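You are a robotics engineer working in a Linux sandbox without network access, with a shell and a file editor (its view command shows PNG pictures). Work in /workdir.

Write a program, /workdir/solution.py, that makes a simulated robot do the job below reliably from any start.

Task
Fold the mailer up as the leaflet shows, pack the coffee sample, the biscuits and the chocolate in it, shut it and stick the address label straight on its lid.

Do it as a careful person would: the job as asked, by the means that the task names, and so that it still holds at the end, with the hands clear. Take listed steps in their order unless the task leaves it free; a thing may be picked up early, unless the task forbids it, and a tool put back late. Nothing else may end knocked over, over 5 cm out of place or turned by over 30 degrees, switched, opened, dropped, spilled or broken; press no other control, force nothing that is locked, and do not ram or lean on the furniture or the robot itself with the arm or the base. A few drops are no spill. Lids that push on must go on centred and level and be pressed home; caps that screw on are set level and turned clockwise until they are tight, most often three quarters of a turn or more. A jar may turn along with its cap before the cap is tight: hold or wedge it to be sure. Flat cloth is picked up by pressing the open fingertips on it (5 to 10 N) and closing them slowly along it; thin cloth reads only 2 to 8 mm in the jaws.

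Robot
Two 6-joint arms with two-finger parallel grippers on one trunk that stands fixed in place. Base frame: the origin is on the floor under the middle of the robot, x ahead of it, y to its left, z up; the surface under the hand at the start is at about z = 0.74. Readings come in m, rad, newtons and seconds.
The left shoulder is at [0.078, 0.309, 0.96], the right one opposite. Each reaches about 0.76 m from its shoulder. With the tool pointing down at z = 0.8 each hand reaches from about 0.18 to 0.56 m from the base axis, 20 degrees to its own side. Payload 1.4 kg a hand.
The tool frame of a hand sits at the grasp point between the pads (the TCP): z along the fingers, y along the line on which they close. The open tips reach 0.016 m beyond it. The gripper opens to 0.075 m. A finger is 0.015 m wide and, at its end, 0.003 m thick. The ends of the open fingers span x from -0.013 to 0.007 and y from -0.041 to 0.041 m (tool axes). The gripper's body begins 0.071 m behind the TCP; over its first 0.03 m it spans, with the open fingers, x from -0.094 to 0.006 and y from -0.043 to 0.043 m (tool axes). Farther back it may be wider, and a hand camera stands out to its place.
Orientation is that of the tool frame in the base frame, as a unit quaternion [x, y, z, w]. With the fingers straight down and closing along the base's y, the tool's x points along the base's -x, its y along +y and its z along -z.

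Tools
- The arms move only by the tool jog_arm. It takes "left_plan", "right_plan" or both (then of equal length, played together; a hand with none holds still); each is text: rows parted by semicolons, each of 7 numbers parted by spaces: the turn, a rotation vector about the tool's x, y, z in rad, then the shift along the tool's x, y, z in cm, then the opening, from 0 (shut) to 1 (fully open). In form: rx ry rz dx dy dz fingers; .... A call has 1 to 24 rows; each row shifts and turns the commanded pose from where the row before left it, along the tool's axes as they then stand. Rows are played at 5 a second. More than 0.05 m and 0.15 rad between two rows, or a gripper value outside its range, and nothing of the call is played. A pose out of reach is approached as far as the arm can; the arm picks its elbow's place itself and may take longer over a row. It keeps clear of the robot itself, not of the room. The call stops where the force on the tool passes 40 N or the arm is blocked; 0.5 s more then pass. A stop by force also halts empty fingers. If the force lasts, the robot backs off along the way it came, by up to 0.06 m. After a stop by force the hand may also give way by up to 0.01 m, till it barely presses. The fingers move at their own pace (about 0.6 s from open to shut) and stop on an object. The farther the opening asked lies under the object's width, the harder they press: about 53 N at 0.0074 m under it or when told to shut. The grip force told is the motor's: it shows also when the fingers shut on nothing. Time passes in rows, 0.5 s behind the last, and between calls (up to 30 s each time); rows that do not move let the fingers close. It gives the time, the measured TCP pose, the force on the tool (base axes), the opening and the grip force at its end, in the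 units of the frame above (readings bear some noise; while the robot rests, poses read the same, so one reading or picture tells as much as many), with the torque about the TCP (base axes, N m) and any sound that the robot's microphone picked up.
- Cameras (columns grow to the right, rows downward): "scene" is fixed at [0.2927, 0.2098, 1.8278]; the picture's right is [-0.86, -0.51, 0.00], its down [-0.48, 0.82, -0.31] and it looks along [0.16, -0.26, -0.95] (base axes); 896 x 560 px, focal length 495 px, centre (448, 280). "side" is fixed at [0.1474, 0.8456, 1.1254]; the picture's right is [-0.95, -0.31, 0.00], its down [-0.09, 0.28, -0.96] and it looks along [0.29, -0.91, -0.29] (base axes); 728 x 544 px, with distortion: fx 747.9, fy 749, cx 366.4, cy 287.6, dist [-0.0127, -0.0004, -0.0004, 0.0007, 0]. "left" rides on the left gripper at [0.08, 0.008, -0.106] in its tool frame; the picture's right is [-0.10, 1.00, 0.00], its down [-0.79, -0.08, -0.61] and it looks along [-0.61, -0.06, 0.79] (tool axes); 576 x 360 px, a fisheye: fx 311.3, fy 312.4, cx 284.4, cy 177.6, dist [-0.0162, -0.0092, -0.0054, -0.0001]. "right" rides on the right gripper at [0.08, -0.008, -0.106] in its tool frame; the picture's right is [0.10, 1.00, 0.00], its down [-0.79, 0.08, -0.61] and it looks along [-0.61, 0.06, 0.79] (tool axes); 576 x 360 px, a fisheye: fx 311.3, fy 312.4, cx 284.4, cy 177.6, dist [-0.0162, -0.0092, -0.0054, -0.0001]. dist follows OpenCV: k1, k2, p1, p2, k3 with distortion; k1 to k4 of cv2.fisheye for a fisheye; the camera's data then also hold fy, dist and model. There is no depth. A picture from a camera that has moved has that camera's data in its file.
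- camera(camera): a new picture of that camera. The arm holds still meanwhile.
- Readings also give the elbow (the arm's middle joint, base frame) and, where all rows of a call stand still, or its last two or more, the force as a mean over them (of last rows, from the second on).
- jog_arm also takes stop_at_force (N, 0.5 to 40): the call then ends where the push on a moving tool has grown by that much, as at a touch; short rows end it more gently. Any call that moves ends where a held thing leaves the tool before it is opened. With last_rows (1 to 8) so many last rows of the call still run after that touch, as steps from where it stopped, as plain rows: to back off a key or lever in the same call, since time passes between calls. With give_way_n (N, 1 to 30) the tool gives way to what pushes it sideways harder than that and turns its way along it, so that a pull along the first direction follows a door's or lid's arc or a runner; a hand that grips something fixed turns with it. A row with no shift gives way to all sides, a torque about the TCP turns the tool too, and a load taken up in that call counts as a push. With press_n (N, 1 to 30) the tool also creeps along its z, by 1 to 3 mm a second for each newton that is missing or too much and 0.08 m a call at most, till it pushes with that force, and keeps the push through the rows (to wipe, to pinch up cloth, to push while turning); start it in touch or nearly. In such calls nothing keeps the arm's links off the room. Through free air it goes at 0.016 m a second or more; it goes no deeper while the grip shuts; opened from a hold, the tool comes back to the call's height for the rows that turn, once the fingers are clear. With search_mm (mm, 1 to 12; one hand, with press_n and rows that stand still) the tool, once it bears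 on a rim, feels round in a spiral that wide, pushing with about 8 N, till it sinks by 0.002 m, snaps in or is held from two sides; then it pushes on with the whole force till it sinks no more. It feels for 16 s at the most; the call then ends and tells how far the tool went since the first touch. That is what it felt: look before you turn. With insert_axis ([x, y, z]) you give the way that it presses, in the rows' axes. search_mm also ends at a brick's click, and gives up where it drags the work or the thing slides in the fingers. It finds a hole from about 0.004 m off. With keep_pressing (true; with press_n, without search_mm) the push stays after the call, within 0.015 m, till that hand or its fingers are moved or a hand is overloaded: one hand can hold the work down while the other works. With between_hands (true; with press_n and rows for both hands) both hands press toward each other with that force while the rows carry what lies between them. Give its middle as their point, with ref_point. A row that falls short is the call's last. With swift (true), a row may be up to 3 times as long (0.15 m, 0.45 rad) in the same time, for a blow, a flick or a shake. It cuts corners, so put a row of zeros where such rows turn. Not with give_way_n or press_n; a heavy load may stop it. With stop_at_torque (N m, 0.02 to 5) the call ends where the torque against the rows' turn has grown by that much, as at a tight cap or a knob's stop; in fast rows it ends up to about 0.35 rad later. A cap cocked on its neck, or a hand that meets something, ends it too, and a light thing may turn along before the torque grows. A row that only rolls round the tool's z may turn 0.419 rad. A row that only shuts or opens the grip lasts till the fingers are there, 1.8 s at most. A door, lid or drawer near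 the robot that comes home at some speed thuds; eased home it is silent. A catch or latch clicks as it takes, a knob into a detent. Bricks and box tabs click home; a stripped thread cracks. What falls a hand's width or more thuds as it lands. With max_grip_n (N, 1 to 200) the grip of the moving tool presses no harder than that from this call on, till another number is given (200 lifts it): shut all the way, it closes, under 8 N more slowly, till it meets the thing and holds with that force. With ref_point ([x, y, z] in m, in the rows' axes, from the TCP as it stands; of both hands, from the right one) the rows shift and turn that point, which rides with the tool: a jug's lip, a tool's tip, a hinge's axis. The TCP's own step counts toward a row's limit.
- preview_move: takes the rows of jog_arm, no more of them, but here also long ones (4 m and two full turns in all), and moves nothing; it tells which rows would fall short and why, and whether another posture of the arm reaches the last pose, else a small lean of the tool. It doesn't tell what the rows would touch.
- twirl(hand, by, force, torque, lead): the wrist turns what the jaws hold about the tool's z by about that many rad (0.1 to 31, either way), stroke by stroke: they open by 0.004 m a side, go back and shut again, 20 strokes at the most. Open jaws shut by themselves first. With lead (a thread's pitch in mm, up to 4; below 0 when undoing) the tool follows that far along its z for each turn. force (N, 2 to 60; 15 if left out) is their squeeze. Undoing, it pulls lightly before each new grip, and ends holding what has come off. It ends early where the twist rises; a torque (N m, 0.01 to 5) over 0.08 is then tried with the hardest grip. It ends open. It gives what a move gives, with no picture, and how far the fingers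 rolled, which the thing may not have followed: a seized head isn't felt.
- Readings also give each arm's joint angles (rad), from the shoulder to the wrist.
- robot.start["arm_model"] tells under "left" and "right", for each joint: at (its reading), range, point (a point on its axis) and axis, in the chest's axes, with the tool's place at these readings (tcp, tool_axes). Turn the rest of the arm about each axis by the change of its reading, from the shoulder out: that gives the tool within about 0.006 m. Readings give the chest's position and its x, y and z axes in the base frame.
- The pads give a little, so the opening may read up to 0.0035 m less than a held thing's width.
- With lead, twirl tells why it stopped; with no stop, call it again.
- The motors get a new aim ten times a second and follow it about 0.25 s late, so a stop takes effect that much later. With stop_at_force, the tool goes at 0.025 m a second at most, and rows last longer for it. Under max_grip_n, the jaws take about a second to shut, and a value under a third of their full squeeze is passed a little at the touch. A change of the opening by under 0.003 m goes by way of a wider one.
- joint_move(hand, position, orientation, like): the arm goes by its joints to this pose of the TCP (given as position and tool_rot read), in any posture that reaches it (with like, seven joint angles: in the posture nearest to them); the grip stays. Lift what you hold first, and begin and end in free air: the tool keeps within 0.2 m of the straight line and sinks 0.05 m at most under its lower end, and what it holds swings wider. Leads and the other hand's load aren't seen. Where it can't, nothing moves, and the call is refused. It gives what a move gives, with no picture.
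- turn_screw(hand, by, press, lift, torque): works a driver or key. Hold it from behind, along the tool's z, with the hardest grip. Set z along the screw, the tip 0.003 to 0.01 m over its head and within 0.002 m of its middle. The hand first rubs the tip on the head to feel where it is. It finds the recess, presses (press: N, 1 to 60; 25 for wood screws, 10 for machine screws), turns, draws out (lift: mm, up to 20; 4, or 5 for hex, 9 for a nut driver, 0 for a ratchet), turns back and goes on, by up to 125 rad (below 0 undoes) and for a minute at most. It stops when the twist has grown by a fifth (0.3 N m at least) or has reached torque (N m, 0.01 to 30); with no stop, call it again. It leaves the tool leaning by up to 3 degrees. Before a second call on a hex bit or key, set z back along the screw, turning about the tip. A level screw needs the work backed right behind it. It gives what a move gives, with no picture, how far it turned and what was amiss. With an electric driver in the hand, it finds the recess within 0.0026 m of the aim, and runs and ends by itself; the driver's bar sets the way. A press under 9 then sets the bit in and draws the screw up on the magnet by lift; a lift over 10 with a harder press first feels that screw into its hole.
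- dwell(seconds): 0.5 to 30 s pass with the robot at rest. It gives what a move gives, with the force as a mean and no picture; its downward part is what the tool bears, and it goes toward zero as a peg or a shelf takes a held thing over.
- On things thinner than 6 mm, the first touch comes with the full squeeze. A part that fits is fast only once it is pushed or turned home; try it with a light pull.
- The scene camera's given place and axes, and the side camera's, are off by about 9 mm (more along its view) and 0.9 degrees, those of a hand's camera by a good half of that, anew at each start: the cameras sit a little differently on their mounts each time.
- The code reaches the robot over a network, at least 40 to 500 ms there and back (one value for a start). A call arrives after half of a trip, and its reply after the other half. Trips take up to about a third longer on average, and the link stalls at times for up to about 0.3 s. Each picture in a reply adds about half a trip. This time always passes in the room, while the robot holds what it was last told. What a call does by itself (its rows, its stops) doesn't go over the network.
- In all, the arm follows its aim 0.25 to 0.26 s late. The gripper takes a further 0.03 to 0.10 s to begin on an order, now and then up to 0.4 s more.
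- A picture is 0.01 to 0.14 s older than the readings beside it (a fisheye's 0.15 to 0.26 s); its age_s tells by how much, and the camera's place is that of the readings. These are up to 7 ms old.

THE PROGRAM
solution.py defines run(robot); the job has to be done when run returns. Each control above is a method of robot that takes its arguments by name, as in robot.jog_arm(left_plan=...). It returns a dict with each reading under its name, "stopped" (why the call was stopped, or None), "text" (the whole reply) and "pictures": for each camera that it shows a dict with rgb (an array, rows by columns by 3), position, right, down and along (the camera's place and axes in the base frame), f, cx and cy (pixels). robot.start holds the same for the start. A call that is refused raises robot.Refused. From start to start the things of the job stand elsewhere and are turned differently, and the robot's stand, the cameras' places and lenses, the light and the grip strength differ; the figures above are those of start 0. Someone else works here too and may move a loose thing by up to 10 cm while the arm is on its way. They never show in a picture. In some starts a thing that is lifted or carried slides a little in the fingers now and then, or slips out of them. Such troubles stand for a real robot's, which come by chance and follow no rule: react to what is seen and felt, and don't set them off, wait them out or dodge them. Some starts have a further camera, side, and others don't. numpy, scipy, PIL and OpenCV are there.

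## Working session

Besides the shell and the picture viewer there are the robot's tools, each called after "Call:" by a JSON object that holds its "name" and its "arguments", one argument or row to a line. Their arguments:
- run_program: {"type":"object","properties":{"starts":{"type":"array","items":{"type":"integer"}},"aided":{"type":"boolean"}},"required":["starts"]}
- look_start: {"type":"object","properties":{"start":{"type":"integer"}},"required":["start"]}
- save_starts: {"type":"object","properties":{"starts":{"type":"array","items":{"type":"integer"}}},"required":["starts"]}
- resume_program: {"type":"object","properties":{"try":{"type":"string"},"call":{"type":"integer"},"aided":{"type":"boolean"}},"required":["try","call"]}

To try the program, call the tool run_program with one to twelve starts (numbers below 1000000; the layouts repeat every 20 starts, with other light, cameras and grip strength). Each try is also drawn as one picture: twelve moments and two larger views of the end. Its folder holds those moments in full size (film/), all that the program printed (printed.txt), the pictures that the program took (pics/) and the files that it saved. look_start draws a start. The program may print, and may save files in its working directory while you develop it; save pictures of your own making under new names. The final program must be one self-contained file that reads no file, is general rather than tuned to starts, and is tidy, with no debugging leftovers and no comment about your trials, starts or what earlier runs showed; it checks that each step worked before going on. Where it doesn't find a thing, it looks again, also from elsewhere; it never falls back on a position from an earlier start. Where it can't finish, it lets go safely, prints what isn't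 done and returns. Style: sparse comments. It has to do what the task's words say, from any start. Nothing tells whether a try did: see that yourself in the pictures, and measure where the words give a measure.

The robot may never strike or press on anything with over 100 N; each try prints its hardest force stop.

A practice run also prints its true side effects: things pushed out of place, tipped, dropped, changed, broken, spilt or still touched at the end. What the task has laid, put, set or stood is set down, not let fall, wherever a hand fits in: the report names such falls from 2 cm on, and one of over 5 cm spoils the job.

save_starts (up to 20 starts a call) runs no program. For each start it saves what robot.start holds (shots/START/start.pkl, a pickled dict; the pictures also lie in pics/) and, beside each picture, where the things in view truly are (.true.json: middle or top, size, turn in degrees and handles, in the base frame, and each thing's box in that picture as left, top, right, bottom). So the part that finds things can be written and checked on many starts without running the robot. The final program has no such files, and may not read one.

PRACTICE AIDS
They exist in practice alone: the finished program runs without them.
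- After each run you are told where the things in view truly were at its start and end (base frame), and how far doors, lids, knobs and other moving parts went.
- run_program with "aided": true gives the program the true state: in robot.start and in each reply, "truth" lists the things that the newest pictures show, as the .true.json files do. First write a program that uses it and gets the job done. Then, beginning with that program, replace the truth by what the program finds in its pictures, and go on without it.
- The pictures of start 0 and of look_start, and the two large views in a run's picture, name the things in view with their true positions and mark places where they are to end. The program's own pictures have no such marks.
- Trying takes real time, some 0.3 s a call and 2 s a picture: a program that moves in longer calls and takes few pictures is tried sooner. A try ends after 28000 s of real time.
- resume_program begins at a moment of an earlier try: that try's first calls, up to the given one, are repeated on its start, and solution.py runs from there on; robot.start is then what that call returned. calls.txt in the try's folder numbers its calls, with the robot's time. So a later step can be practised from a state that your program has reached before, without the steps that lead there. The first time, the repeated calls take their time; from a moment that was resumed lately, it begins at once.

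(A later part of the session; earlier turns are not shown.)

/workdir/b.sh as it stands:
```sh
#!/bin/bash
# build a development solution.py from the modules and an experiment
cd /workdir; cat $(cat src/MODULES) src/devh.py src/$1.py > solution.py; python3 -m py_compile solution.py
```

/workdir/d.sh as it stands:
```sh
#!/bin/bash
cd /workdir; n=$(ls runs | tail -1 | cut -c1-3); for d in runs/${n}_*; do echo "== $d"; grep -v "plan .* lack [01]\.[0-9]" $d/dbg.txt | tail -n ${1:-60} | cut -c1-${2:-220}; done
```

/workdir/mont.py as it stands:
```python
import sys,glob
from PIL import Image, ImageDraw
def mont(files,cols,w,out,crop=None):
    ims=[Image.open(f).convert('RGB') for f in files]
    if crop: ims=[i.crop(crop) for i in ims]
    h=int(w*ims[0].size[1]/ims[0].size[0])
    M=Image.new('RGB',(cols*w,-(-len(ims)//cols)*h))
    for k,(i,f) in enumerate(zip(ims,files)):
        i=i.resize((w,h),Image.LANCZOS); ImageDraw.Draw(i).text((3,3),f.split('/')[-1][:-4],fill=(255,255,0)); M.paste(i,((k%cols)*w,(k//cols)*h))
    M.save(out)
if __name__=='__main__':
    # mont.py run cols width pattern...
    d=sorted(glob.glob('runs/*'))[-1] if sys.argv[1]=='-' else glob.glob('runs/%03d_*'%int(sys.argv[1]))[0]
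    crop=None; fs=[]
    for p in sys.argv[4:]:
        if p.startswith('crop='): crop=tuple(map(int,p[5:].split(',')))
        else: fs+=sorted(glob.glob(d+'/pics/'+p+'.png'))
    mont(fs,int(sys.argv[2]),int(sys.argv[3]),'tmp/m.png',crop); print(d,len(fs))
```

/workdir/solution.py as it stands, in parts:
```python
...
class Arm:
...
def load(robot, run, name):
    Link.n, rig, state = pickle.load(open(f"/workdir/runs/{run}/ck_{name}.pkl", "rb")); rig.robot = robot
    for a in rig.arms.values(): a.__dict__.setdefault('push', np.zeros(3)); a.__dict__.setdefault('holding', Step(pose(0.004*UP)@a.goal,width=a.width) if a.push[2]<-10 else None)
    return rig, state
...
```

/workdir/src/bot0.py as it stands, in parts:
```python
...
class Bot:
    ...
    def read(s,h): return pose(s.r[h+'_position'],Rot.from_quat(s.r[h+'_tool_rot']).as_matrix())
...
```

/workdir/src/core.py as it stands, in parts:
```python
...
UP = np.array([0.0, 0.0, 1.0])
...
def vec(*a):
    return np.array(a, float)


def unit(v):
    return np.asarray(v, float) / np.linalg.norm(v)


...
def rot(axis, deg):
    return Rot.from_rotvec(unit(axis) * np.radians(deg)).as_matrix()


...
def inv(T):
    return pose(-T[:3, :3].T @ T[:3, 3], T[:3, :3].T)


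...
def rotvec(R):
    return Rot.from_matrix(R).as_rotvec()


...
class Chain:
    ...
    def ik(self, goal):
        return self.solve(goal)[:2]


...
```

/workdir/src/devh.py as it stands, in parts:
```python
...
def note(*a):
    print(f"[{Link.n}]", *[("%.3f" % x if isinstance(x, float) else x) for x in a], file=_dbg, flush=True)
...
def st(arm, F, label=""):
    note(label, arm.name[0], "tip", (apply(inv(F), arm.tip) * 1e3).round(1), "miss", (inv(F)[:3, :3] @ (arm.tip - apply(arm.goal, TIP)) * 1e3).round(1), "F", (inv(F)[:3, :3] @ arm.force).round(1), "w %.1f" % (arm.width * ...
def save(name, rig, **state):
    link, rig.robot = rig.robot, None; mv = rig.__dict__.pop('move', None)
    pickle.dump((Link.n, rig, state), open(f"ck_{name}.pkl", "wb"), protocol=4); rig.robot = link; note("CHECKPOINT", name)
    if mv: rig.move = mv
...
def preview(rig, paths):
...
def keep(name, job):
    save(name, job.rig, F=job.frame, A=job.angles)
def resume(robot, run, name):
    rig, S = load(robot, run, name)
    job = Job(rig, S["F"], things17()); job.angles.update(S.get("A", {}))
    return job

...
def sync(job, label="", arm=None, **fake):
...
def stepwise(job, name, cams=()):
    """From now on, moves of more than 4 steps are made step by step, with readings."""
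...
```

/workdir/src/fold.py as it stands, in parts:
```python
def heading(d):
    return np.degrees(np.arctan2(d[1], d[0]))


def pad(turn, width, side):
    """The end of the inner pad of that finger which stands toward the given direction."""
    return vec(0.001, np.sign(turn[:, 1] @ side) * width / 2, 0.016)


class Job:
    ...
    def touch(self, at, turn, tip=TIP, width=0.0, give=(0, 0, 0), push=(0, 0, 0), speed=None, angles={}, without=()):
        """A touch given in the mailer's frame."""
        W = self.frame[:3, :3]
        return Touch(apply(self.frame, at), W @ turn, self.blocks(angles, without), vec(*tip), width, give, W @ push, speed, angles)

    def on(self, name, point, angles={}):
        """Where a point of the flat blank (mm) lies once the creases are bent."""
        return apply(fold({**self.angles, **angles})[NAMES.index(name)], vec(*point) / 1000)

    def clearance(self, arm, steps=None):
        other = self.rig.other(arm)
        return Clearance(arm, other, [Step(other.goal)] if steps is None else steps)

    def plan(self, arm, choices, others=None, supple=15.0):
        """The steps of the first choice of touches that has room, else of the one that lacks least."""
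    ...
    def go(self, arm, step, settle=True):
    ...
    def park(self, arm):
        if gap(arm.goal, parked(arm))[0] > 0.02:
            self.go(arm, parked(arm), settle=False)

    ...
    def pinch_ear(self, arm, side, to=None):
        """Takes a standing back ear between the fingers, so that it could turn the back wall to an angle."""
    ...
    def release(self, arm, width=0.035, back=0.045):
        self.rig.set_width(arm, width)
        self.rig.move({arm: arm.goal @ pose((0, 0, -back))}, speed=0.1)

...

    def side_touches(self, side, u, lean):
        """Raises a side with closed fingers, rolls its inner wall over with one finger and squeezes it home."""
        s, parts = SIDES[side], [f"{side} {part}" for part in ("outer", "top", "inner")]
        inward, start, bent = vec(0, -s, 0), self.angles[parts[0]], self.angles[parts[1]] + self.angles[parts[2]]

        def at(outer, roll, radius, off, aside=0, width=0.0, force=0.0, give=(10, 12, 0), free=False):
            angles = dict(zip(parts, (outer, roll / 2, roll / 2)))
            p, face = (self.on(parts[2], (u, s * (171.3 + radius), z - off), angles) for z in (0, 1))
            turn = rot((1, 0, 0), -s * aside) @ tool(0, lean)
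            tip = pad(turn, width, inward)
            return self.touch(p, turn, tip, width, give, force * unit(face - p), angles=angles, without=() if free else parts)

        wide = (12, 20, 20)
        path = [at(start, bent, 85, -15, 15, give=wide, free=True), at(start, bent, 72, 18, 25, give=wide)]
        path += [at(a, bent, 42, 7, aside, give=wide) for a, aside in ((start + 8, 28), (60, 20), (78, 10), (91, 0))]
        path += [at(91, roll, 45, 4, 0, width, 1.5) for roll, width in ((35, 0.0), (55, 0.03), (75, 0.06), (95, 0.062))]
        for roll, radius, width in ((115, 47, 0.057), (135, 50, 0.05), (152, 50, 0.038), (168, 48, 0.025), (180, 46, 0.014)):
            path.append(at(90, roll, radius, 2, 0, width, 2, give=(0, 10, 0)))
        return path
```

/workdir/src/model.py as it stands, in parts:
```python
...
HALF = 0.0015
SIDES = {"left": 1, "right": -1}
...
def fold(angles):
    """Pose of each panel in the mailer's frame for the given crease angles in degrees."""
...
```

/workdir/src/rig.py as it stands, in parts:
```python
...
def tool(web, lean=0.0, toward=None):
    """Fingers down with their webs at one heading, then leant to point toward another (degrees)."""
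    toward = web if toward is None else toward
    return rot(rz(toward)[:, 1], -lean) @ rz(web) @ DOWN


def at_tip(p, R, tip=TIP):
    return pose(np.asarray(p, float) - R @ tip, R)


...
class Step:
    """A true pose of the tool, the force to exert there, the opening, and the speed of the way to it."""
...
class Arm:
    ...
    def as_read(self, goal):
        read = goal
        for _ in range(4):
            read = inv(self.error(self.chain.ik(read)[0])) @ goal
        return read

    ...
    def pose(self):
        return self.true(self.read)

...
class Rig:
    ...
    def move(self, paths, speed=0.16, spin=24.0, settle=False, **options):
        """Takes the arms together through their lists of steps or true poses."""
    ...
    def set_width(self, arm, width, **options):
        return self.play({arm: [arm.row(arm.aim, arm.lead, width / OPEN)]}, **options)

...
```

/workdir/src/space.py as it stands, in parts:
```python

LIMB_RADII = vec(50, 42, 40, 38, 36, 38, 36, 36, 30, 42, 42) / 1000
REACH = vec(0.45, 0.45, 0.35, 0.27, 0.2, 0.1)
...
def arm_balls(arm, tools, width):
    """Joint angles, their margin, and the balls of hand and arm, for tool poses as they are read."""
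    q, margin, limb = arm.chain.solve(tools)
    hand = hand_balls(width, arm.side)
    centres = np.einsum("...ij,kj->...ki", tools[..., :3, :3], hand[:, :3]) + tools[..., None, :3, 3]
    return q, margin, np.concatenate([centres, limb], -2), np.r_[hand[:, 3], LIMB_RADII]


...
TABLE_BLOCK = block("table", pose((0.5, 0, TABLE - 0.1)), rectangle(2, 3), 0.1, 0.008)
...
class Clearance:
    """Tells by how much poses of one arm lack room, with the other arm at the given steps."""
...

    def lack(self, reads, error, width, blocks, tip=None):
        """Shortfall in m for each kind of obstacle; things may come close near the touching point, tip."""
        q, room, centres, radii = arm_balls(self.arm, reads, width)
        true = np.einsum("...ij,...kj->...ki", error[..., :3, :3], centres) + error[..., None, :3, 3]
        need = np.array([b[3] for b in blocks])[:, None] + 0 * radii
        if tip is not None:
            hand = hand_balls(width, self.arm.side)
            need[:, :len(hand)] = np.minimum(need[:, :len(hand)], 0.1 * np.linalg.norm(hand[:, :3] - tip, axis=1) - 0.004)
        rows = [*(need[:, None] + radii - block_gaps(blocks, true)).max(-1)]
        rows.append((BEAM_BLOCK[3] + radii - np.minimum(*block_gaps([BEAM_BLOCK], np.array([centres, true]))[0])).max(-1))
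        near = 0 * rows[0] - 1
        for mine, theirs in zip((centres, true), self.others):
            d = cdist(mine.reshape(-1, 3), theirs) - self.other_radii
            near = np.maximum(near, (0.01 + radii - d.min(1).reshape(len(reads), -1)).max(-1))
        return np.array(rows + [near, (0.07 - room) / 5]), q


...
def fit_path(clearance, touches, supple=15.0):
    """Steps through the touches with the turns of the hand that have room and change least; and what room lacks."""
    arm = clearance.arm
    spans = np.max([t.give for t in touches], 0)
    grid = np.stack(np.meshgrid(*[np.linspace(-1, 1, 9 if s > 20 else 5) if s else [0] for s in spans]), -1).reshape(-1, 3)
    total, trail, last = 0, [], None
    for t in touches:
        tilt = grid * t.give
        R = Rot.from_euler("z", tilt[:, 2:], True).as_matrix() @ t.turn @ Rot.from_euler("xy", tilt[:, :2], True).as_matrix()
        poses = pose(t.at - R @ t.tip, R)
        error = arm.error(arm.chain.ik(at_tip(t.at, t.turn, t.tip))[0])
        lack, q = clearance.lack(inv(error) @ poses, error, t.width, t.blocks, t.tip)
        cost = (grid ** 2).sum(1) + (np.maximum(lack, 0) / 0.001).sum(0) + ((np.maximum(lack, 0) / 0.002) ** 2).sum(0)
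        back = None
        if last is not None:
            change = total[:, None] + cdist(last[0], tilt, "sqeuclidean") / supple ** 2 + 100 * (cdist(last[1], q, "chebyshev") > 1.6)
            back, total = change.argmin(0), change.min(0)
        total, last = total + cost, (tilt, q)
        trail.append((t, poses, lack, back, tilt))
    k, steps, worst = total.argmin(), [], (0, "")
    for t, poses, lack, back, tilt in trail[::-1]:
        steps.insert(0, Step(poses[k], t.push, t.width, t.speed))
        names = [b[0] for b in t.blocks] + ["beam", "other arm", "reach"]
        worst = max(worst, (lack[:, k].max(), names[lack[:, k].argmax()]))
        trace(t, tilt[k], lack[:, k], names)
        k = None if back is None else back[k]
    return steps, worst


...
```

Call:
{"name": "resume_program", "arguments": {
  "try": "042_start17",
  "call": 227,
  "aided": true
}}

```text
start 17: the program ran to its end; ended at 535 s after 74 calls; force stops 0; side effects: none; picture: runs/043_start17/film.png
truly, at the start (base frame, m): mailer middle [0.341, -0.033, 0.741], turned -101.0 degrees; coffee sample middle [0.593, 0.288, 0.756], turned 88.0 degrees; mailer inside top [0.345, -0.034, 0.743], turned -101.0 degrees; biscuits middle [0.499, 0.302, 0.756], turned 79.0 degrees; chocolate middle [0.407, 0.305, 0.756], turned 87.0 degrees; address label middle [0.436, -0.362, 0.815], turned -101.0 degrees; mailer right outer wall middle [0.317, -0.16, 0.741], turned to -0.0 degrees (shut 90.0, open 0.0); mailer right wall top middle [0.309, -0.198, 0.741], turned to 0.0 degrees (shut 90.0, open 0.0); mailer right front ear middle [0.228, -0.13, 0.741], turned to -0.0 degrees (shut 90.0, open 0.0); mailer right back ear middle [0.41, -0.165, 0.741],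 turned to 0.0 degrees (shut 90.0, open 0.0); mailer front wall middle [0.249, -0.015, 0.741], turned to 0.0 degrees (shut 90.0, open 0.0); mailer back wall middle [0.434, -0.051, 0.741], turned to -0.0 degrees (shut 90.0, open 0.0); mailer right inner wall middle [0.302, -0.235, 0.741], turned to 0.0 degrees (shut 90.0, open 0.0); mailer right lid wing middle [0.504, -0.176, 0.741], turned to 0.0 degrees (shut 90.0, open 0.0); mailer left outer wall middle [0.366, 0.093, 0.741], turned to -0.0 degrees (shut 90.0, open 0.0); mailer lid middle [0.525, -0.069, 0.741], turned to -0.0 degrees (shut 90.0, open 0.0)
truly, at the end (base frame, m): mailer middle [0.351, -0.029, 0.742], turned -90.0 degrees; coffee sample middle [0.593, 0.288, 0.756], turned 88.0 degrees; mailer inside top [0.355, -0.029, 0.743], turned -90.0 degrees; biscuits middle [0.499, 0.302, 0.756], turned 79.0 degrees; chocolate middle [0.407, 0.305, 0.756], turned 87.0 degrees; address label middle [0.436, -0.362, 0.815], turned -101.0 degrees; mailer front wall middle [0.288, -0.029, 0.777], turned to 84.4 degrees (shut 90.0, open 0.0); mailer left front ear middle [0.314, 0.063, 0.778], turned to 86.2 degrees (shut 90.0, open 0.0); mailer back wall middle [0.438, -0.028, 0.763], turned to 37.1 degrees (shut 90.0, open 0.0); mailer right front ear middle [0.315, -0.122, 0.778], turned to 83.4 degrees (shut 90.0, open 0.0); mailer left back ear middle [0.42, 0.062, 0.783], turned to 89.6 degrees (shut 90.0, open 0.0); mailer right back ear middle [0.422, -0.118, 0.783], turned to 90.3 degrees (shut 90.0, open 0.0); mailer left outer wall middle [0.35, 0.1, 0.742], turned to 0.1 degrees (shut 90.0, open 0.0); mailer right outer wall middle [0.352, -0.158, 0.742], turned to 0.5 degrees (shut 90.0, open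 0.0); mailer left wall top middle [0.349, 0.139, 0.742], turned to -0.0 degrees (shut 90.0, open 0.0); mailer lid middle [0.512, -0.027, 0.819], turned to -0.4 degrees (shut 90.0, open 0.0)
truly, parts that move: mailer right outer wall turns from 90 (shut) to 0 (open) degrees: -0 at the start, -0 to 9 on the way, 0.5 at the end; mailer right wall top turns from 90 (shut) to 0 (open) degrees: 0 at the start, 0 to 10.7 on the way, 0.1 at the end; mailer right front ear turns from 90 (shut) to 0 (open) degrees: -0 at the start, -78.8 to 159.4 on the way, 83.4 at the end; mailer right back ear turns from 90 (shut) to 0 (open) degrees: 0 at the start, 0 to 90.3 on the way, 90.3 at the end; mailer front wall turns from 90 (shut) to 0 (open) degrees: 0 at the start, 0 to 161.8 on the way, 84.4 at the end; mailer back wall turns from 90 (shut) to 0 (open) degrees: -0 at the start, -0 to 41.3 on the way, 37.1 at the end; mailer right inner wall turns from 90 (shut) to 0 (open) degrees: 0 at the start, 0 to 10.1 on the way, 0.2 at the end; mailer right lid wing turns from 90 (shut) to 0 (open) degrees: 0 at the start, 0 to 0.2 on the way, 0.2 at the end
```

```bash
cd /workdir; ./d.sh 60 190; python3 mont.py - 3 500 $(ls runs/043_start17/pics | grep right.png | tail -7 | head -6 | sed 's/.png//')
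```

```text
== runs/043_start17
[237] ear [0.402, -0.045, 0.741] 1.000 0 back=41 front=88 Lbackear=90 Lfrontear=-44 Rbackear=90 Rfrontear=87
[256] ear [0.401, -0.045, 0.741] 2.000 0 back=35 front=84 Lbackear=77 Lfrontear=86 Rbackear=89 Rfrontear=84
[259] CHECKPOINT fears
[269]   pinched 0.002
[280] carried [0.351, -0.029, 0.741] 0.000 0 Rbackear=90 Rfrontear=84
[299] lifted [0.351, -0.029, 0.741] 0.000 0 back=37 front=84 Lbackear=90 Lfrontear=86 Rbackear=90 Rfrontear=83
[301] CHECKPOINT lifted
runs/043_start17 2
```

```bash
cd /workdir; python3 - <<'EOF'
s=open('src/fold.py').read()
s=s[:s.index("    def side_touches(")]+'''    def side_touches(self, side, u, lean, tilt):
        """Takes a side by its edge from the tilted mailer, rolls its inner wall over and squeezes it home."""
        s, parts = SIDES[side], [f"{side} {part}" for part in ("outer", "top", "inner")]
        inward, start, bent = vec(0, -s, 0), self.angles[parts[0]], self.angles[parts[1]] + self.angles[parts[2]]
        flat, path, frames = self.frame, [], []

        def add(outer, roll, radius, off=1.5, aside=0, depth=0, gap=0, width=0.05, finger=-1, force=1.0, give=(8, 12, 0), share=0, free=False):
            angles = dict(zip(parts, (outer, roll / 2, roll / 2)))
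            p, face = (self.on(parts[2], (u, s * (171.3 + radius), z - off), angles) for z in (0, 1))
            turn = rot((1, 0, 0), -s * (aside + share * tilt)) @ tool(0, lean)
            tip = pad(turn, width, finger * inward)
            down = rot((1, 0, 0), -s * (aside + share * tilt)) @ -UP
            self.frame = flat @ pose(0.0932 * inward - HALF * UP, rot((1, 0, 0), s * share * tilt)) @ pose(HALF * UP - 0.0932 * inward)
            path.append(self.touch(p + (depth * down - gap * inward) / 1000, turn, tip, width, give, force * unit(face - p),
                                   angles=angles, without=() if free else parts))
            frames.append(self.frame)
            self.frame = flat

        for depth, gap in ((-12, 10), (28, 8), (28, 0)):
            add(start, bent, 68, 0, 22, depth, gap, force=0, share=1, free=gap > 0)
        for outer, share in ((start + 18, 0.5), (start + 36, 0), (max(start + 40, 55), 0)):
            add(outer - 5, bent + 10, 68, 0, 22, 28, -2, share=share)
        for outer, roll, aside in ((68, 15, 12), (80, 18, 5), (91, 25, 0), (91, 50, 0), (91, 75, 0), (91, 98, 0)):
            add(outer, max(roll, bent), 42, 2, aside, force=1.5)
        add(91, 98, 42, 2, width=0, force=1.5)
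        add(91, 98, 45, 2, width=0.062, finger=1, force=1.5)
        for roll, radius, width in ((115, 47, 0.057), (135, 50, 0.05), (152, 50, 0.038), (168, 48, 0.025), (180, 46, 0.014)):
            add(90, roll, radius, 2, width=width, finger=1, force=2, give=(0, 10, 0))
        self.frames = frames
        return path

    def roll_side(self, side):
        """The other hand must be gripping the mailer at its own side."""
        arm = self.rig.arms[side]
        other = self.rig.other(arm)
        grasp, push = inv(self.frame) @ other.goal, other.push
        choices = [self.side_touches(side, u, lean, 12) for u, lean in ((-5, 20), (0, 25))]
        holds = [Step(frame @ grasp, push) for frame in self.frames]
        steps = self.plan(arm, choices, [holds[0], holds[-1]])
        self.rig.move({other: holds[0]}, speed=0.05, spin=12, settle=True)
        flat, self.frame = self.frame, self.frames[0]
        self.go(arm, steps[0])
        self.frame = flat
        self.rig.move({arm: steps[1:3]}, speed=0.05)
        self.rig.move({arm: steps[3:5], other: holds[3:5]}, speed=0.05, spin=12)
        self.rig.move({arm: steps[5:]}, speed=0.06)
'''
open('src/fold.py','w').write(s)
s=open('src/space.py').read()
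s=s.replace("""((np.maximum(lack, 0) / 0.002) ** 2).sum(0)
""","""((np.maximum(lack, 0) / 0.002) ** 2).sum(0)
        cost += ((np.clip(lack + 0.012, 0, 0.012) / 0.012) ** 2).sum(0)
""")
open('src/space.py','w').write(s)
EOF
cat > src/x2.py <<'EOF'
def main(robot):
    job=resume(robot,'043_start17','lifted'); rig=job.rig
    L,R=rig.left,rig.right
    steps=job.pinch_ear(L,'left',87); rig.move({L:steps},speed=.05,spin=20); job.angles['back']=87
    sync(job,'back',L)
    if not FAKE: keep('held',job)
    stepwise(job,['right outer','right top','right inner','front'],())
    job.roll_side('right')
    del rig.move
    rig.set_width(R,0); st(R,job.frame,'squeezed')
    sync(job,'rolled',R,right_outer=90,right_top=90,right_inner=90)
    job.release(R,0.04,0.07); job.release(L,0.03,0.06)
    job.park(R); job.park(L)
    sync(job,'end',R)
    if not FAKE: keep('right',job)
EOF
./b.sh x2; python3 fake.py 2>&1 | grep -v "^ *File\|^Trace" | tail -32
```

```text
  plan left lack 1.0 left front ear choice 0
  pinched 0.000
  plan right lack 0.5 other arm choice 0
squeezed r tip [ -4.1 -91.2  25.5] miss [-0. -0.  0.] F [0. 0. 0.] w 0.0
robot time 38 s, cpu 4 s
```

Call:
{"name": "resume_program", "arguments": {
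  "try": "043_start17",
  "call": 301,
  "aided": true
}}

```text
start 17: the program ran to its end; ended at 612 s after 63 calls; force stops 0; side effects: none; picture: runs/044_start17/film.png
truly, at the start (base frame, m): mailer middle [0.341, -0.033, 0.741], turned -101.0 degrees; coffee sample middle [0.593, 0.288, 0.756], turned 88.0 degrees; mailer inside top [0.345, -0.034, 0.743], turned -101.0 degrees; biscuits middle [0.499, 0.302, 0.756], turned 79.0 degrees; chocolate middle [0.407, 0.305, 0.756], turned 87.0 degrees; address label middle [0.436, -0.362, 0.815], turned -101.0 degrees; mailer right outer wall middle [0.317, -0.16, 0.741], turned to -0.0 degrees (shut 90.0, open 0.0); mailer right wall top middle [0.309, -0.198, 0.741], turned to 0.0 degrees (shut 90.0, open 0.0); mailer right front ear middle [0.228, -0.13, 0.741], turned to -0.0 degrees (shut 90.0, open 0.0); mailer right back ear middle [0.41, -0.165, 0.741], turned to 0.0 degrees (shut 90.0, open 0.0); mailer front wall middle [0.249, -0.015, 0.741], turned to 0.0 degrees (shut 90.0, open 0.0); mailer back wall middle [0.434, -0.051, 0.741], turned to -0.0 degrees (shut 90.0, open 0.0); mailer right inner wall middle [0.302, -0.235, 0.741], turned to 0.0 degrees (shut 90.0, open 0.0); mailer right lid wing middle [0.504, -0.176, 0.741], turned to 0.0 degrees (shut 90.0, open 0.0); mailer left outer wall middle [0.366, 0.093, 0.741], turned to -0.0 degrees (shut 90.0, open 0.0); mailer lid middle [0.525, -0.069, 0.741], turned to -0.0 degrees (shut 90.0, open 0.0)
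truly, at the end (base frame, m): mailer middle [0.34, -0.015, 0.742], turned -86.0 degrees; coffee sample middle [0.593, 0.288, 0.756], turned 88.0 degrees; mailer inside top [0.344, -0.014, 0.743], turned -86.0 degrees; biscuits middle [0.499, 0.302, 0.756], turned 79.0 degrees; chocolate middle [0.407, 0.305, 0.756], turned 87.0 degrees; address label middle [0.436, -0.362, 0.815], turned -101.0 degrees; mailer right inner wall middle [0.35, -0.177, 0.83], turned to 1.3 degrees (shut 90.0, open 0.0); label feeder middle [0.476, -0.37, 0.777], turned -101.0 degrees; mailer right wall top middle [0.349, -0.156, 0.798], turned to 6.9 degrees (shut 90.0, open 0.0); mailer left inner wall middle [0.327, 0.191, 0.742], turned to -0.0 degrees (shut 90.0, open 0.0); gift goods board middle [0.499, 0.298, 0.744], turned 84.0 degrees; green t-shirt middle [0.503, 0.583, 0.784]; mailer right outer wall middle [0.348, -0.131, 0.768], turned to 49.1 degrees (shut 90.0, open 0.0); mailer left wall top middle [0.33, 0.153, 0.742], turned to 0.0 degrees (shut 90.0, open 0.0); mailer right front ear middle [0.312, -0.108, 0.777], turned to 86.9 degrees (shut 90.0, open 0.0); mailer right lid wing middle [0.508, -0.113, 0.819], turned to 0.2 degrees (shut 90.0, open 0.0)
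truly, parts that move: mailer right outer wall turns from 90 (shut) to 0 (open) degrees: -0 at the start, -0 to 91 on the way, 49.1 at the end; mailer right wall top turns from 90 (shut) to 0 (open) degrees: 0 at the start, 0 to 15.8 on the way, 6.9 at the end; mailer right front ear turns from 90 (shut) to 0 (open) degrees: -0 at the start, -43.7 to 159.4 on the way, 86.9 at the end; mailer right back ear turns from 90 (shut) to 0 (open) degrees: 0 at the start, 0 to 95.8 on the way, 95.7 at the end; mailer front wall turns from 90 (shut) to 0 (open) degrees: 0 at the start, 0 to 95.2 on the way, 87.6 at the end; mailer back wall turns from 90 (shut) to 0 (open) degrees: -0 at the start, -0 to 86.2 on the way, 37.1 at the end; mailer right inner wall turns from 90 (shut) to 0 (open) degrees: 0 at the start, 0 to 10.2 on the way, 1.3 at the end; mailer right lid wing turns from 90 (shut) to 0 (open) degrees: 0 at the start, 0 to 0.2 on the way, 0.2 at the end
```

```bash
cd /workdir; ./d.sh 60 190; python3 mont.py - 4 450 '*right'
```

```text
== runs/044_start17
[309]   pinched 0.002
[313] back [0.352, -0.029, 0.742] 1.000 0 back=86 front=84 Lbackear=89 Lfrontear=86 Rbackear=92
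[313] CHECKPOINT held
[325] 0 [46.8, 9.1, 8.4, None] [0.355, -0.027, 0.741] -87.0 t0 r tip [  -0.6 -139.7  105.7] miss [3.4 1.6 2.8] F [ 0.3 -1.9 -3.4] w 50.2
[327] 1 [68.5, 7.1, 6.3, None] [0.355, -0.027, 0.741] -87.0 t0 r tip [  -0.9 -101.5  120.4] miss [3.2 2.8 0.7] F [-3.1 -3.8 -0.9] w 50.2
[329] 2 [82.8, 6.7, 6.0, None] [0.355, -0.027, 0.741] -87.0 t0 r tip [ -0.9 -73.3 122.4] miss [3.1 3.6 1. ] F [-2.7 -4.9  0. ] w 50.2
[331] 3 [None, 11.9, 10.0, None] [0.355, -0.027, 0.741] -88.0 t0 r tip [ -0.6 -50.8 116.5] miss [ 3.5 -2.1 -0.3] F [-3.1 -6.7 -0.3] w 50.3
[333] 4 [None, 11.9, 10.0, None] [0.355, -0.027, 0.741] -88.0 t0 r tip [ -0.9 -50.5 116.5] miss [  3.8 -17.9   9.2] F [-1.3 -5.6  0.4] w 50.3
[335] 5 [None, 12.1, 10.1, None] [0.355, -0.027, 0.741] -88.0 t0 r tip [ -0.9 -50.3 116.5] miss [  4.8 -27.8  24.3] F [-0.2 -2.5  1.8] w 50.3
[337] 6 [None, 12.1, 10.2, None] [0.355, -0.027, 0.741] -88.0 t0 r tip [ -1.  -50.  116.7] miss [  4.7 -30.   42.2] F [ 1.2 -1.4  2.1] w 50.3
[339] 7 [91.0, 9.4, 0.1, None] [0.355, -0.026, 0.741] -88.0 t0 r tip [ -0.9 -78.7 125.9] miss [  3.2 -33.9  54.4] F [-3.7 -4.4  4.1] w 2.2
[341] 8 [None, 8.9, 2.4, None] [0.355, -0.027, 0.741] -88.0 t0 r tip [  0.4 -88.6 120.8] miss [  4.5 -15.8  49.9] F [ 4.9  4.3 -0.3] w 62.1
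[343] 9 [74.2, 8.9, 2.6, None] [0.355, -0.027, 0.741] -88.0 t0 r tip [ -4.6 -94.6 106. ] miss [ -0.5 -22.2  48.7] F [2.3 2.1 2.1] w 56.7
[345] 10 [73.2, 9.0, 2.7, None] [0.355, -0.027, 0.741] -88.0 t0 r tip [  -7.7 -102.    89.6] miss [ -3.6 -27.   49.4] F [-0.7 -0.7  2.2] w 50.2
[347] 11 [73.0, 8.8, 2.6, None] [0.355, -0.027, 0.741] -88.0 t0 r tip [  -8.5 -109.3   79.7] miss [ -4.4 -29.2  49.7] F [1.  0.8 1.6] w 38.1
[349] 12 [72.9, 8.9, 2.6, None] [0.355, -0.027, 0.741] -88.0 t0 r tip [  -8.2 -116.1   75.3] miss [ -4.1 -29.3  49.6] F [1.9 1.1 0.5] w 24.9
[351] 13 [74.1, 8.9, 2.8, None] [0.355, -0.027, 0.741] -88.0 t0 r tip [  -5.4 -118.2   77.1] miss [ -1.3 -27.   51.6] F [ 3.7  2.3 -1.9] w 14.1
[352] squeezed r tip [  -5.7 -116.7   77.6] miss [ -1.6 -25.5  52.1] F [ 0.9  1.8 -0.1] w 2.0
[355] rolled [0.354, -0.027, 0.741] 2.000 0 Lbackear=89 Lfrontear=86 Rbackear=96 Rfrontear=87 Rinner=10 Router=71 Rtop=16
[364] end [0.34, -0.015, 0.742] 4.000 0 Rfrontear=87 Router=49 Rtop=7
[364] CHECKPOINT right
runs/044_start17 16
```

```bash
cd /workdir; ls runs/044_start17/film; python3 - <<'EOF'
from PIL import Image
import glob
f=sorted(glob.glob('runs/044_start17/film/*'))
print(Image.open(f[0]).size)
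ims=[Image.open(f[k]) for k in (6,7)]
M=Image.new('RGB',(sum(i.size[0] for i in ims),ims[0].size[1]))
x=0
for i in ims: M.paste(i,(x,0)); x+=i.size[0]
M.save('tmp/m.png')
EOF
sed -n 331,336p runs/044_start17/calls.txt
```

```text
00_381s.png
01_403s.png
02_425s.png
03_452s.png
04_476s.png
05_502s.png
06_528s.png
07_551s.png
08_581s.png
09_593s.png
10_611s.png
11_612s.png
(640, 400)
331 575.3 s camera
332 576.5 s jog_arm
333 576.8 s camera
334 577.9 s jog_arm
335 578.2 s camera
336 579.4 s jog_arm
```

View /workdir/tmp/m.png

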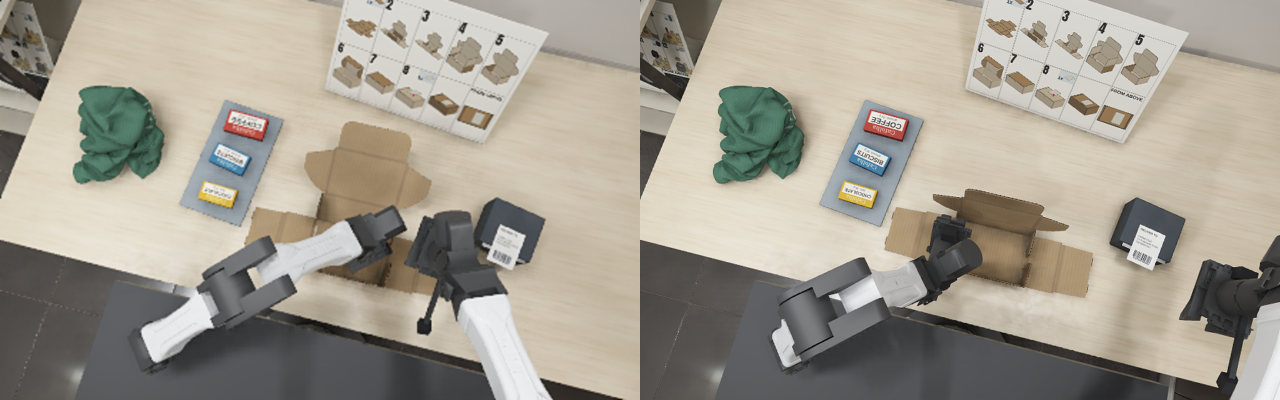

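```bash
cd /workdir; cat > src/x4.py <<'EOF'
def main(robot):
    job=resume(robot,'044_start17','held'); rig=job.rig
    L,R=rig.left,rig.right
    F=job.frame
    def P(v,z=0.11,lean=20,u=-0.005): return F@at_tip((u,v,z),tool(0,lean))
    out=[]
    r=preview(rig,{R:[P(-0.2,0.2),P(-0.12),P(-0.06),P(-0.05),P(-0.04),P(-0.03),P(-0.02),P(0)]})
    note(r['text']); note({k:v for k,v in r.items() if k not in('text','pictures')})
    C=job.clearance(R)
    for v in (-0.06,-0.05,-0.04,-0.03,-0.02,0):
        T=R.as_read(P(v)); _,_,c,rad=arm_balls(R,T,0.05)
        d=cdist(c,C.others[0])-rad[:,None]-C.other_radii
        i,j=np.unravel_index(d.argmin(),d.shape); note(v,d.min(),i,j-1,len(c))
EOF
./b.sh x4
```

```text
(no output)
```

Call:
{"name": "resume_program", "arguments": {
  "try": "044_start17",
  "call": 313
}}

```text
start 17: the program ran to its end; ended at 553 s after 1 calls; force stops 0; side effects: gift box left front ear is still touched; gift box left back ear is still touched; picture: runs/045_start17/film.png
truly, at the start (base frame, m): mailer middle [0.341, -0.033, 0.741], turned -101.0 degrees; coffee sample middle [0.593, 0.288, 0.756], turned 88.0 degrees; mailer inside top [0.345, -0.034, 0.743], turned -101.0 degrees; biscuits middle [0.499, 0.302, 0.756], turned 79.0 degrees; chocolate middle [0.407, 0.305, 0.756], turned 87.0 degrees; address label middle [0.436, -0.362, 0.815], turned -101.0 degrees; mailer right outer wall middle [0.317, -0.16, 0.741], turned to -0.0 degrees (shut 90.0, open 0.0); mailer right wall top middle [0.309, -0.198, 0.741], turned to 0.0 degrees (shut 90.0, open 0.0); mailer right front ear middle [0.228, -0.13, 0.741], turned to -0.0 degrees (shut 90.0, open 0.0); mailer right back ear middle [0.41, -0.165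, 0.741], turned to 0.0 degrees (shut 90.0, open 0.0); mailer front wall middle [0.249, -0.015, 0.741], turned to 0.0 degrees (shut 90.0, open 0.0); mailer back wall middle [0.434, -0.051, 0.741], turned to -0.0 degrees (shut 90.0, open 0.0); mailer right inner wall middle [0.302, -0.235, 0.741], turned to 0.0 degrees (shut 90.0, open 0.0); mailer right lid wing middle [0.504, -0.176, 0.741], turned to 0.0 degrees (shut 90.0, open 0.0); mailer left outer wall middle [0.366, 0.093, 0.741], turned to -0.0 degrees (shut 90.0, open 0.0); mailer lid middle [0.525, -0.069, 0.741], turned to -0.0 degrees (shut 90.0, open 0.0)
truly, at the end (base frame, m): mailer middle [0.352, -0.029, 0.742], turned -90.0 degrees; coffee sample middle [0.593, 0.288, 0.756], turned 88.0 degrees; mailer inside top [0.356, -0.029, 0.743], turned -90.0 degrees; biscuits middle [0.499, 0.302, 0.756], turned 79.0 degrees; chocolate middle [0.407, 0.305, 0.756], turned 87.0 degrees; address label middle [0.436, -0.362, 0.815], turned -101.0 degrees; mailer left back ear middle [0.386, 0.062, 0.778], turned to 89.4 degrees (shut 90.0, open 0.0); mailer left front ear middle [0.315, 0.063, 0.778], turned to 86.1 degrees (shut 90.0, open 0.0); mailer left outer wall middle [0.351, 0.1, 0.742], turned to 0.3 degrees (shut 90.0, open 0.0); mailer left wall top middle [0.35, 0.139, 0.742], turned to -0.0 degrees (shut 90.0, open 0.0); mailer back wall middle [0.413, -0.028, 0.777], turned to 86.0 degrees (shut 90.0, open 0.0); mailer left lid wing middle [0.418, 0.08, 0.87], turned to 0.2 degrees (shut 90.0, open 0.0); mailer front wall middle [0.289, -0.029, 0.777], turned to 84.4 degrees (shut 90.0, open 0.0); mailer left inner wall middle [0.35, 0.177, 0.742], turned to -0.0 degrees (shut 90.0, open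 0.0); mailer lid middle [0.42, -0.028, 0.87], turned to -0.3 degrees (shut 90.0, open 0.0); mailer right back ear middle [0.387, -0.118, 0.778], turned to 91.8 degrees (shut 90.0, open 0.0)
truly, parts that move: mailer right outer wall turns from 90 (shut) to 0 (open) degrees: -0 at the start, -0 to 0.6 on the way, 0.6 at the end; mailer right wall top turns from 90 (shut) to 0 (open) degrees: 0 at the start, 0 to 0 on the way, 0 at the end; mailer right front ear turns from 90 (shut) to 0 (open) degrees: -0 at the start, -0 to 82.8 on the way, 82.8 at the end; mailer right back ear turns from 90 (shut) to 0 (open) degrees: 0 at the start, 0 to 91.8 on the way, 91.8 at the end; mailer front wall turns from 90 (shut) to 0 (open) degrees: 0 at the start, 0 to 84.4 on the way, 84.4 at the end; mailer back wall turns from 90 (shut) to 0 (open) degrees: -0 at the start, -0 to 86 on the way, 86 at the end; mailer right inner wall turns from 90 (shut) to 0 (open) degrees: 0 at the start, 0 to 0 on the way, 0 at the end; mailer right lid wing turns from 90 (shut) to 0 (open) degrees: 0 at the start, 0 to 0 on the way, 0 at the end
```

```bash
cd /workdir; ./d.sh 60 900
```

```text
== runs/045_start17
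[313] right hand would fall short: row 6, 7, 8 (row 6: the arm would meet the other arm; short by 0.005 m and 0.0 rad; no clear posture reaches the last pose from here)
[313] {'stopped': None, 'right hand would fall short': 'row 6, 7, 8 (row 6: the arm would meet the other arm; short by 0.005 m and 0.0 rad; no clear posture reaches the last pose from here)'}
[313] -0.060 0.033 38 73 77
[313] -0.050 0.023 38 73 77
[313] -0.040 0.013 50 73 77
[313] -0.030 0.003 50 73 77
[313] -0.020 -0.007 50 73 77
[313] 0 -0.027 50 73 77
```

```bash
cd /workdir; cat > src/x4.py <<'EOF'
import re
def main(robot):
    job=resume(robot,'007_start17','cal'); rig=job.rig
    L,R=rig.left,rig.right
    rng=np.random.default_rng(0); out=[]
    def rand(arm,y):
        while True:
            p=vec(rng.uniform(.27,.45),y+rng.uniform(-.03,.03),rng.uniform(.745,.86))
            nat=heading(p-arm.chain.point[0])
            T=at_tip(p,tool(nat+rng.uniform(-90,90),rng.uniform(0,50)*rng.uniform(0.2,1)**.5,nat+rng.uniform(-100,100)))
            if arm.chain.ik(T)[1]>0.1 and Clearance(arm,arm,[]).lack(T[None],np.eye(4)[None],arm.width,[TABLE_BLOCK])[0][1,0]<-0.01: return T
    def rows(a,Ts,g):
        cur,r=a.sent,[]
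        for T in Ts:
            s=inv(cur)@T; cur=T; r.append(" ".join("%.5f"%x for x in [*rotvec(s[:3,:3]),*s[:3,3]*100,g]))
        return ";".join(r)
    while len(out)<260:
        A,B=rand(L,0.02),rand(R,-0.02)
        ca,ra=arm_balls(L,A,0.075)[2:]
        ys=np.arange(-0.2,0.1,0.003); Bs=np.array([pose((0,y,0))@B for y in ys])
        q,m,cb,rb=arm_balls(R,Bs,0.075)
        g=np.array([(cdist(c,ca)-rb[:,None]-ra).min() for c in cb])
        k=np.flatnonzero(g<0.04)
        if not len(k) or k[0]<12 or k[0]+21>len(ys) or m[k[0]-12:k[0]+21].min()<0.05: continue
        seq=[pose((0,0,0.03))@Bs[k[0]-12],Bs[k[0]-12]]+list(Bs[k[0]:k[0]+21])
        r=robot.r.preview_move(left_plan=rows(L,[pose((0,0.05,0.05))@A]+[A]*22,1),right_plan=rows(R,seq,1))
        out.append((A,seq,r['text']))
    pickle.dump((out,L.chain.__dict__,R.chain.__dict__),open('probe.pkl','wb'))
EOF
./b.sh x4
```

```text
(no output)
```

Call:
{"name": "resume_program", "arguments": {
  "try": "007_start17",
  "call": 28
}}

```text
start 17: the program ran to its end; ended at 145 s after 260 calls; force stops 0; side effects: none; picture: runs/046_start17/film.png
truly, at the start (base frame, m): mailer middle [0.341, -0.033, 0.741], turned -101.0 degrees; coffee sample middle [0.593, 0.288, 0.756], turned 88.0 degrees; mailer inside top [0.345, -0.034, 0.743], turned -101.0 degrees; biscuits middle [0.499, 0.302, 0.756], turned 79.0 degrees; chocolate middle [0.407, 0.305, 0.756], turned 87.0 degrees; address label middle [0.436, -0.362, 0.815], turned -101.0 degrees; mailer right outer wall middle [0.317, -0.16, 0.741], turned to -0.0 degrees (shut 90.0, open 0.0); mailer right wall top middle [0.309, -0.198, 0.741], turned to 0.0 degrees (shut 90.0, open 0.0); mailer right front ear middle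 [0.228, -0.13, 0.741], turned to -0.0 degrees (shut 90.0, open 0.0); mailer right back ear middle [0.41, -0.165, 0.741], turned to 0.0 degrees (shut 90.0, open 0.0); mailer front wall middle [0.249, -0.015, 0.741], turned to 0.0 degrees (shut 90.0, open 0.0); mailer back wall middle [0.434, -0.051, 0.741], turned to -0.0 degrees (shut 90.0, open 0.0); mailer right inner wall middle [0.302, -0.235, 0.741], turned to 0.0 degrees (shut 90.0, open 0.0); mailer right lid wing middle [0.504, -0.176, 0.741], turned to 0.0 degrees (shut 90.0, open 0.0); mailer left outer wall middle [0.366, 0.093, 0.741], turned to -0.0 degrees (shut 90.0, open 0.0); mailer lid middle [0.525, -0.069, 0.741], turned to -0.0 degrees (shut 90.0, open 0.0)
truly, at the end (base frame, m): mailer middle [0.341, -0.033, 0.741], turned -101.0 degrees; coffee sample middle [0.593, 0.288, 0.756], turned 88.0 degrees; mailer inside top [0.345, -0.034, 0.743], turned -101.0 degrees; biscuits middle [0.499, 0.302, 0.756], turned 79.0 degrees; chocolate middle [0.407, 0.305, 0.756], turned 87.0 degrees; address label middle [0.436, -0.362, 0.815], turned -101.0 degrees; label feeder middle [0.476, -0.37, 0.777], turned -101.0 degrees; mailer right inner wall middle [0.302, -0.235, 0.741], turned to 0.0 degrees (shut 90.0, open 0.0); mailer right wall top middle [0.309, -0.198, 0.741], turned to 0.0 degrees (shut 90.0, open 0.0); gift goods board middle [0.499, 0.298, 0.744], turned 84.0 degrees; green t-shirt middle [0.503, 0.583, 0.784]; mailer right outer wall middle [0.317, -0.16, 0.741], turned to -0.0 degrees (shut 90.0, open 0.0); mailer left inner wall middle [0.381, 0.169, 0.741], turned to 0.0 degrees (shut 90.0, open 0.0); mailer right back ear middle [0.41, -0.165, 0.741], turned to 0.0 degrees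 (shut 90.0, open 0.0); mailer right front ear middle [0.228, -0.13, 0.741], turned to -0.0 degrees (shut 90.0, open 0.0); mailer left wall top middle [0.373, 0.132, 0.741], turned to 0.0 degrees (shut 90.0, open 0.0)
truly, parts that move: mailer right outer wall turns from 90 (shut) to 0 (open) degrees: -0 at the start, -0 to -0 on the way, -0 at the end; mailer right wall top turns from 90 (shut) to 0 (open) degrees: 0 at the start, 0 to 0 on the way, 0 at the end; mailer right front ear turns from 90 (shut) to 0 (open) degrees: -0 at the start, -0 to -0 on the way, -0 at the end; mailer right back ear turns from 90 (shut) to 0 (open) degrees: 0 at the start, 0 to 0 on the way, 0 at the end; mailer front wall turns from 90 (shut) to 0 (open) degrees: 0 at the start, 0 to 0 on the way, 0 at the end; mailer back wall turns from 90 (shut) to 0 (open) degrees: -0 at the start, -0 to -0 on the way, -0 at the end; mailer right inner wall turns from 90 (shut) to 0 (open) degrees: 0 at the start, 0 to 0 on the way, 0 at the end; mailer right lid wing turns from 90 (shut) to 0 (open) degrees: 0 at the start, 0 to 0 on the way, 0 at the end
```

```bash
cd /workdir; ./d.sh 20 300; cat > tmp/an.py <<'EOF'
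import sys,pickle,re,glob,types,collections
sol=types.ModuleType('sol'); sys.modules['sol']=sol
import os; os.chdir('/workdir/tmp'); exec(open('../solution.py').read(),sol.__dict__); globals().update(sol.__dict__)
start=pickle.load(open('../shots/17/start.pkl','rb')); L,R=Arm('left',start),Arm('right',start)
out,_,_=pickle.load(open(glob.glob('../runs/046_*/probe.pkl')[0],'rb'))
res=[];kinds=collections.Counter()
for A,seq,t in out:
    m=re.search(r'right hand would fall short: row (\d+).*?\(row \d+: ([^;]*)',t)
    if 'left hand would' in t: kinds['left '+t.split(': ')[2][:30]]+=1; continue
    if not m: kinds['none']+=1; k=len(seq)-1
    else:
        k=int(m[1])-1; kinds[m[2]]+=1
        if 'other' not in m[2] or k<2: continue
    ca,ra=arm_balls(L,A,.075)[2:]; cb,rb=arm_balls(R,seq[k],.075)[2:]
    d=cdist(cb,ca)-rb[:,None]-ra; i,j=np.unravel_index(d.argmin(),d.shape); res.append((d.min()*1e3,i,j))
res=np.array(res); print(kinds); print(np.percentile(res[:,0],[0,5,25,50,75,90,95,100]).round(1))
by=collections.defaultdict(list)
nm=lambda i:'fin' if i<48 else 'body' if i<57 else 'b%d'%(i-48) if i<66 else 'l%d'%(i-66)
for g,i,j in res:
    for x in {nm(i),nm(j)}: by[x].append(g)
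for k,v in sorted(by.items()): print(k,len(v),np.percentile(v,[5,50,95,100]).round(0))
print([(round(g),nm(i),nm(j)) for g,i,j in res[np.argsort(-res[:,0])[:15]]])
EOF
python3 tmp/an.py
```

```text
== runs/046_start17
Counter({'none': 135, 'the arm would meet the other arm': 125})
[-17.8 -11.2  -6.4  -1.5   5.   10.7  14.3  32.8]
b10 3 [-1.  1. 11. 12.]
b11 11 [-12.   1.  15.  17.]
b12 1 [-7. -7. -7. -7.]
b13 2 [-10.  -3.   3.   4.]
b14 1 [-6. -6. -6. -6.]
b15 6 [-5.  1.  8. 10.]
b16 5 [-10.  -6.   3.   5.]
b17 38 [-16.  -7.   5.   7.]
b9 1 [3. 3. 3. 3.]
body 38 [-8. -2.  8. 15.]
fin 158 [-13.  -4.  12.  33.]
l3 5 [-3.  5.  9. 10.]
l4 3 [-3. -2.  6.  7.]
l5 11 [ 7. 13. 18. 18.]
l6 13 [-5.  4. 18. 19.]
l7 100 [-8.  3. 17. 23.]
l8 19 [-8.  6. 13. 13.]
[(33, 'fin', 'fin'), (23, 'fin', 'fin'), (23, 'fin', 'l7'), (19, 'l6', 'l7'), (18, 'l7', 'l5'), (18, 'l5', 'l7'), (18, 'fin', 'fin'), (17, 'l7', 'l6'), (17, 'b11', 'fin'), (16, 'l5', 'l7'), (16, 'l6', 'l7'), (15, 'l7', 'l5'), (15, 'body', 'l7'), (14, 'l5', 'l7'), (14, 'fin', 'fin')]
```

```bash
cd /workdir; python3 - <<'EOF'
s=open('src/space.py').read()
s=s.replace("vec(50, 42, 40, 38, 36, 38, 36, 36, 30, 42, 42)","vec(50, 42, 40, 38, 36, 43, 41, 42, 33, 42, 42)")
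s=s.replace("def lack(self, reads, error, width, blocks, tip=None):","def lack(self, reads, error, width, blocks, tip=None, push=(0, 0, 0)):")
s=s.replace("for mine, theirs in zip((centres, true), self.others):","for mine, theirs in zip((centres + vec(0.005, 0.005, 0) * push, true), self.others):")
s=s.replace("t.width, t.blocks, t.tip)\n","t.width, t.blocks, t.tip, t.push)\n")
open('src/space.py','w').write(s)
s=open('src/fold.py').read()
s=s.replace("((68, 15, 12), (80, 18, 5), (91, 25, 0), (91, 50, 0), (91, 75, 0), (91, 98, 0)):","((68, 15, 15), (80, 15, 10), (91, 25, 10), (91, 50, 18), (91, 75, 22), (91, 98, 22)):")
s=s.replace("add(outer, max(roll, bent), 42, 2, aside, force=1.5)","add(outer, max(roll, bent), 40, 2, aside, width=0.045, force=1.5, give=(12, 12, 0))")
s=s.replace("add(91, 98, 42, 2, width=0, force=1.5)","add(91, 98, 42, 2, 10, width=0, force=1.5)")
open('src/fold.py','w').write(s)
s=open('src/x2.py').read()
a=s.index("    steps=job.pinch_ear"); b=s.index("    stepwise")
s=s[:a]+s[b:]
s=s.replace("'043_start17','lifted'","'044_start17','held'")
open('src/x2.py','w').write(s)
EOF
./b.sh x2; python3 fake.py 2>&1 | grep -v "^ *File\|^Trace" | tail -32
```

```text
  plan right lack 0.0  choice 0
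squeezed r tip [ -4.1 -91.2  25.5] miss [ 0. -0.  0.] F [0. 0. 0.] w 0.0
robot time 29 s, cpu 2 s
```

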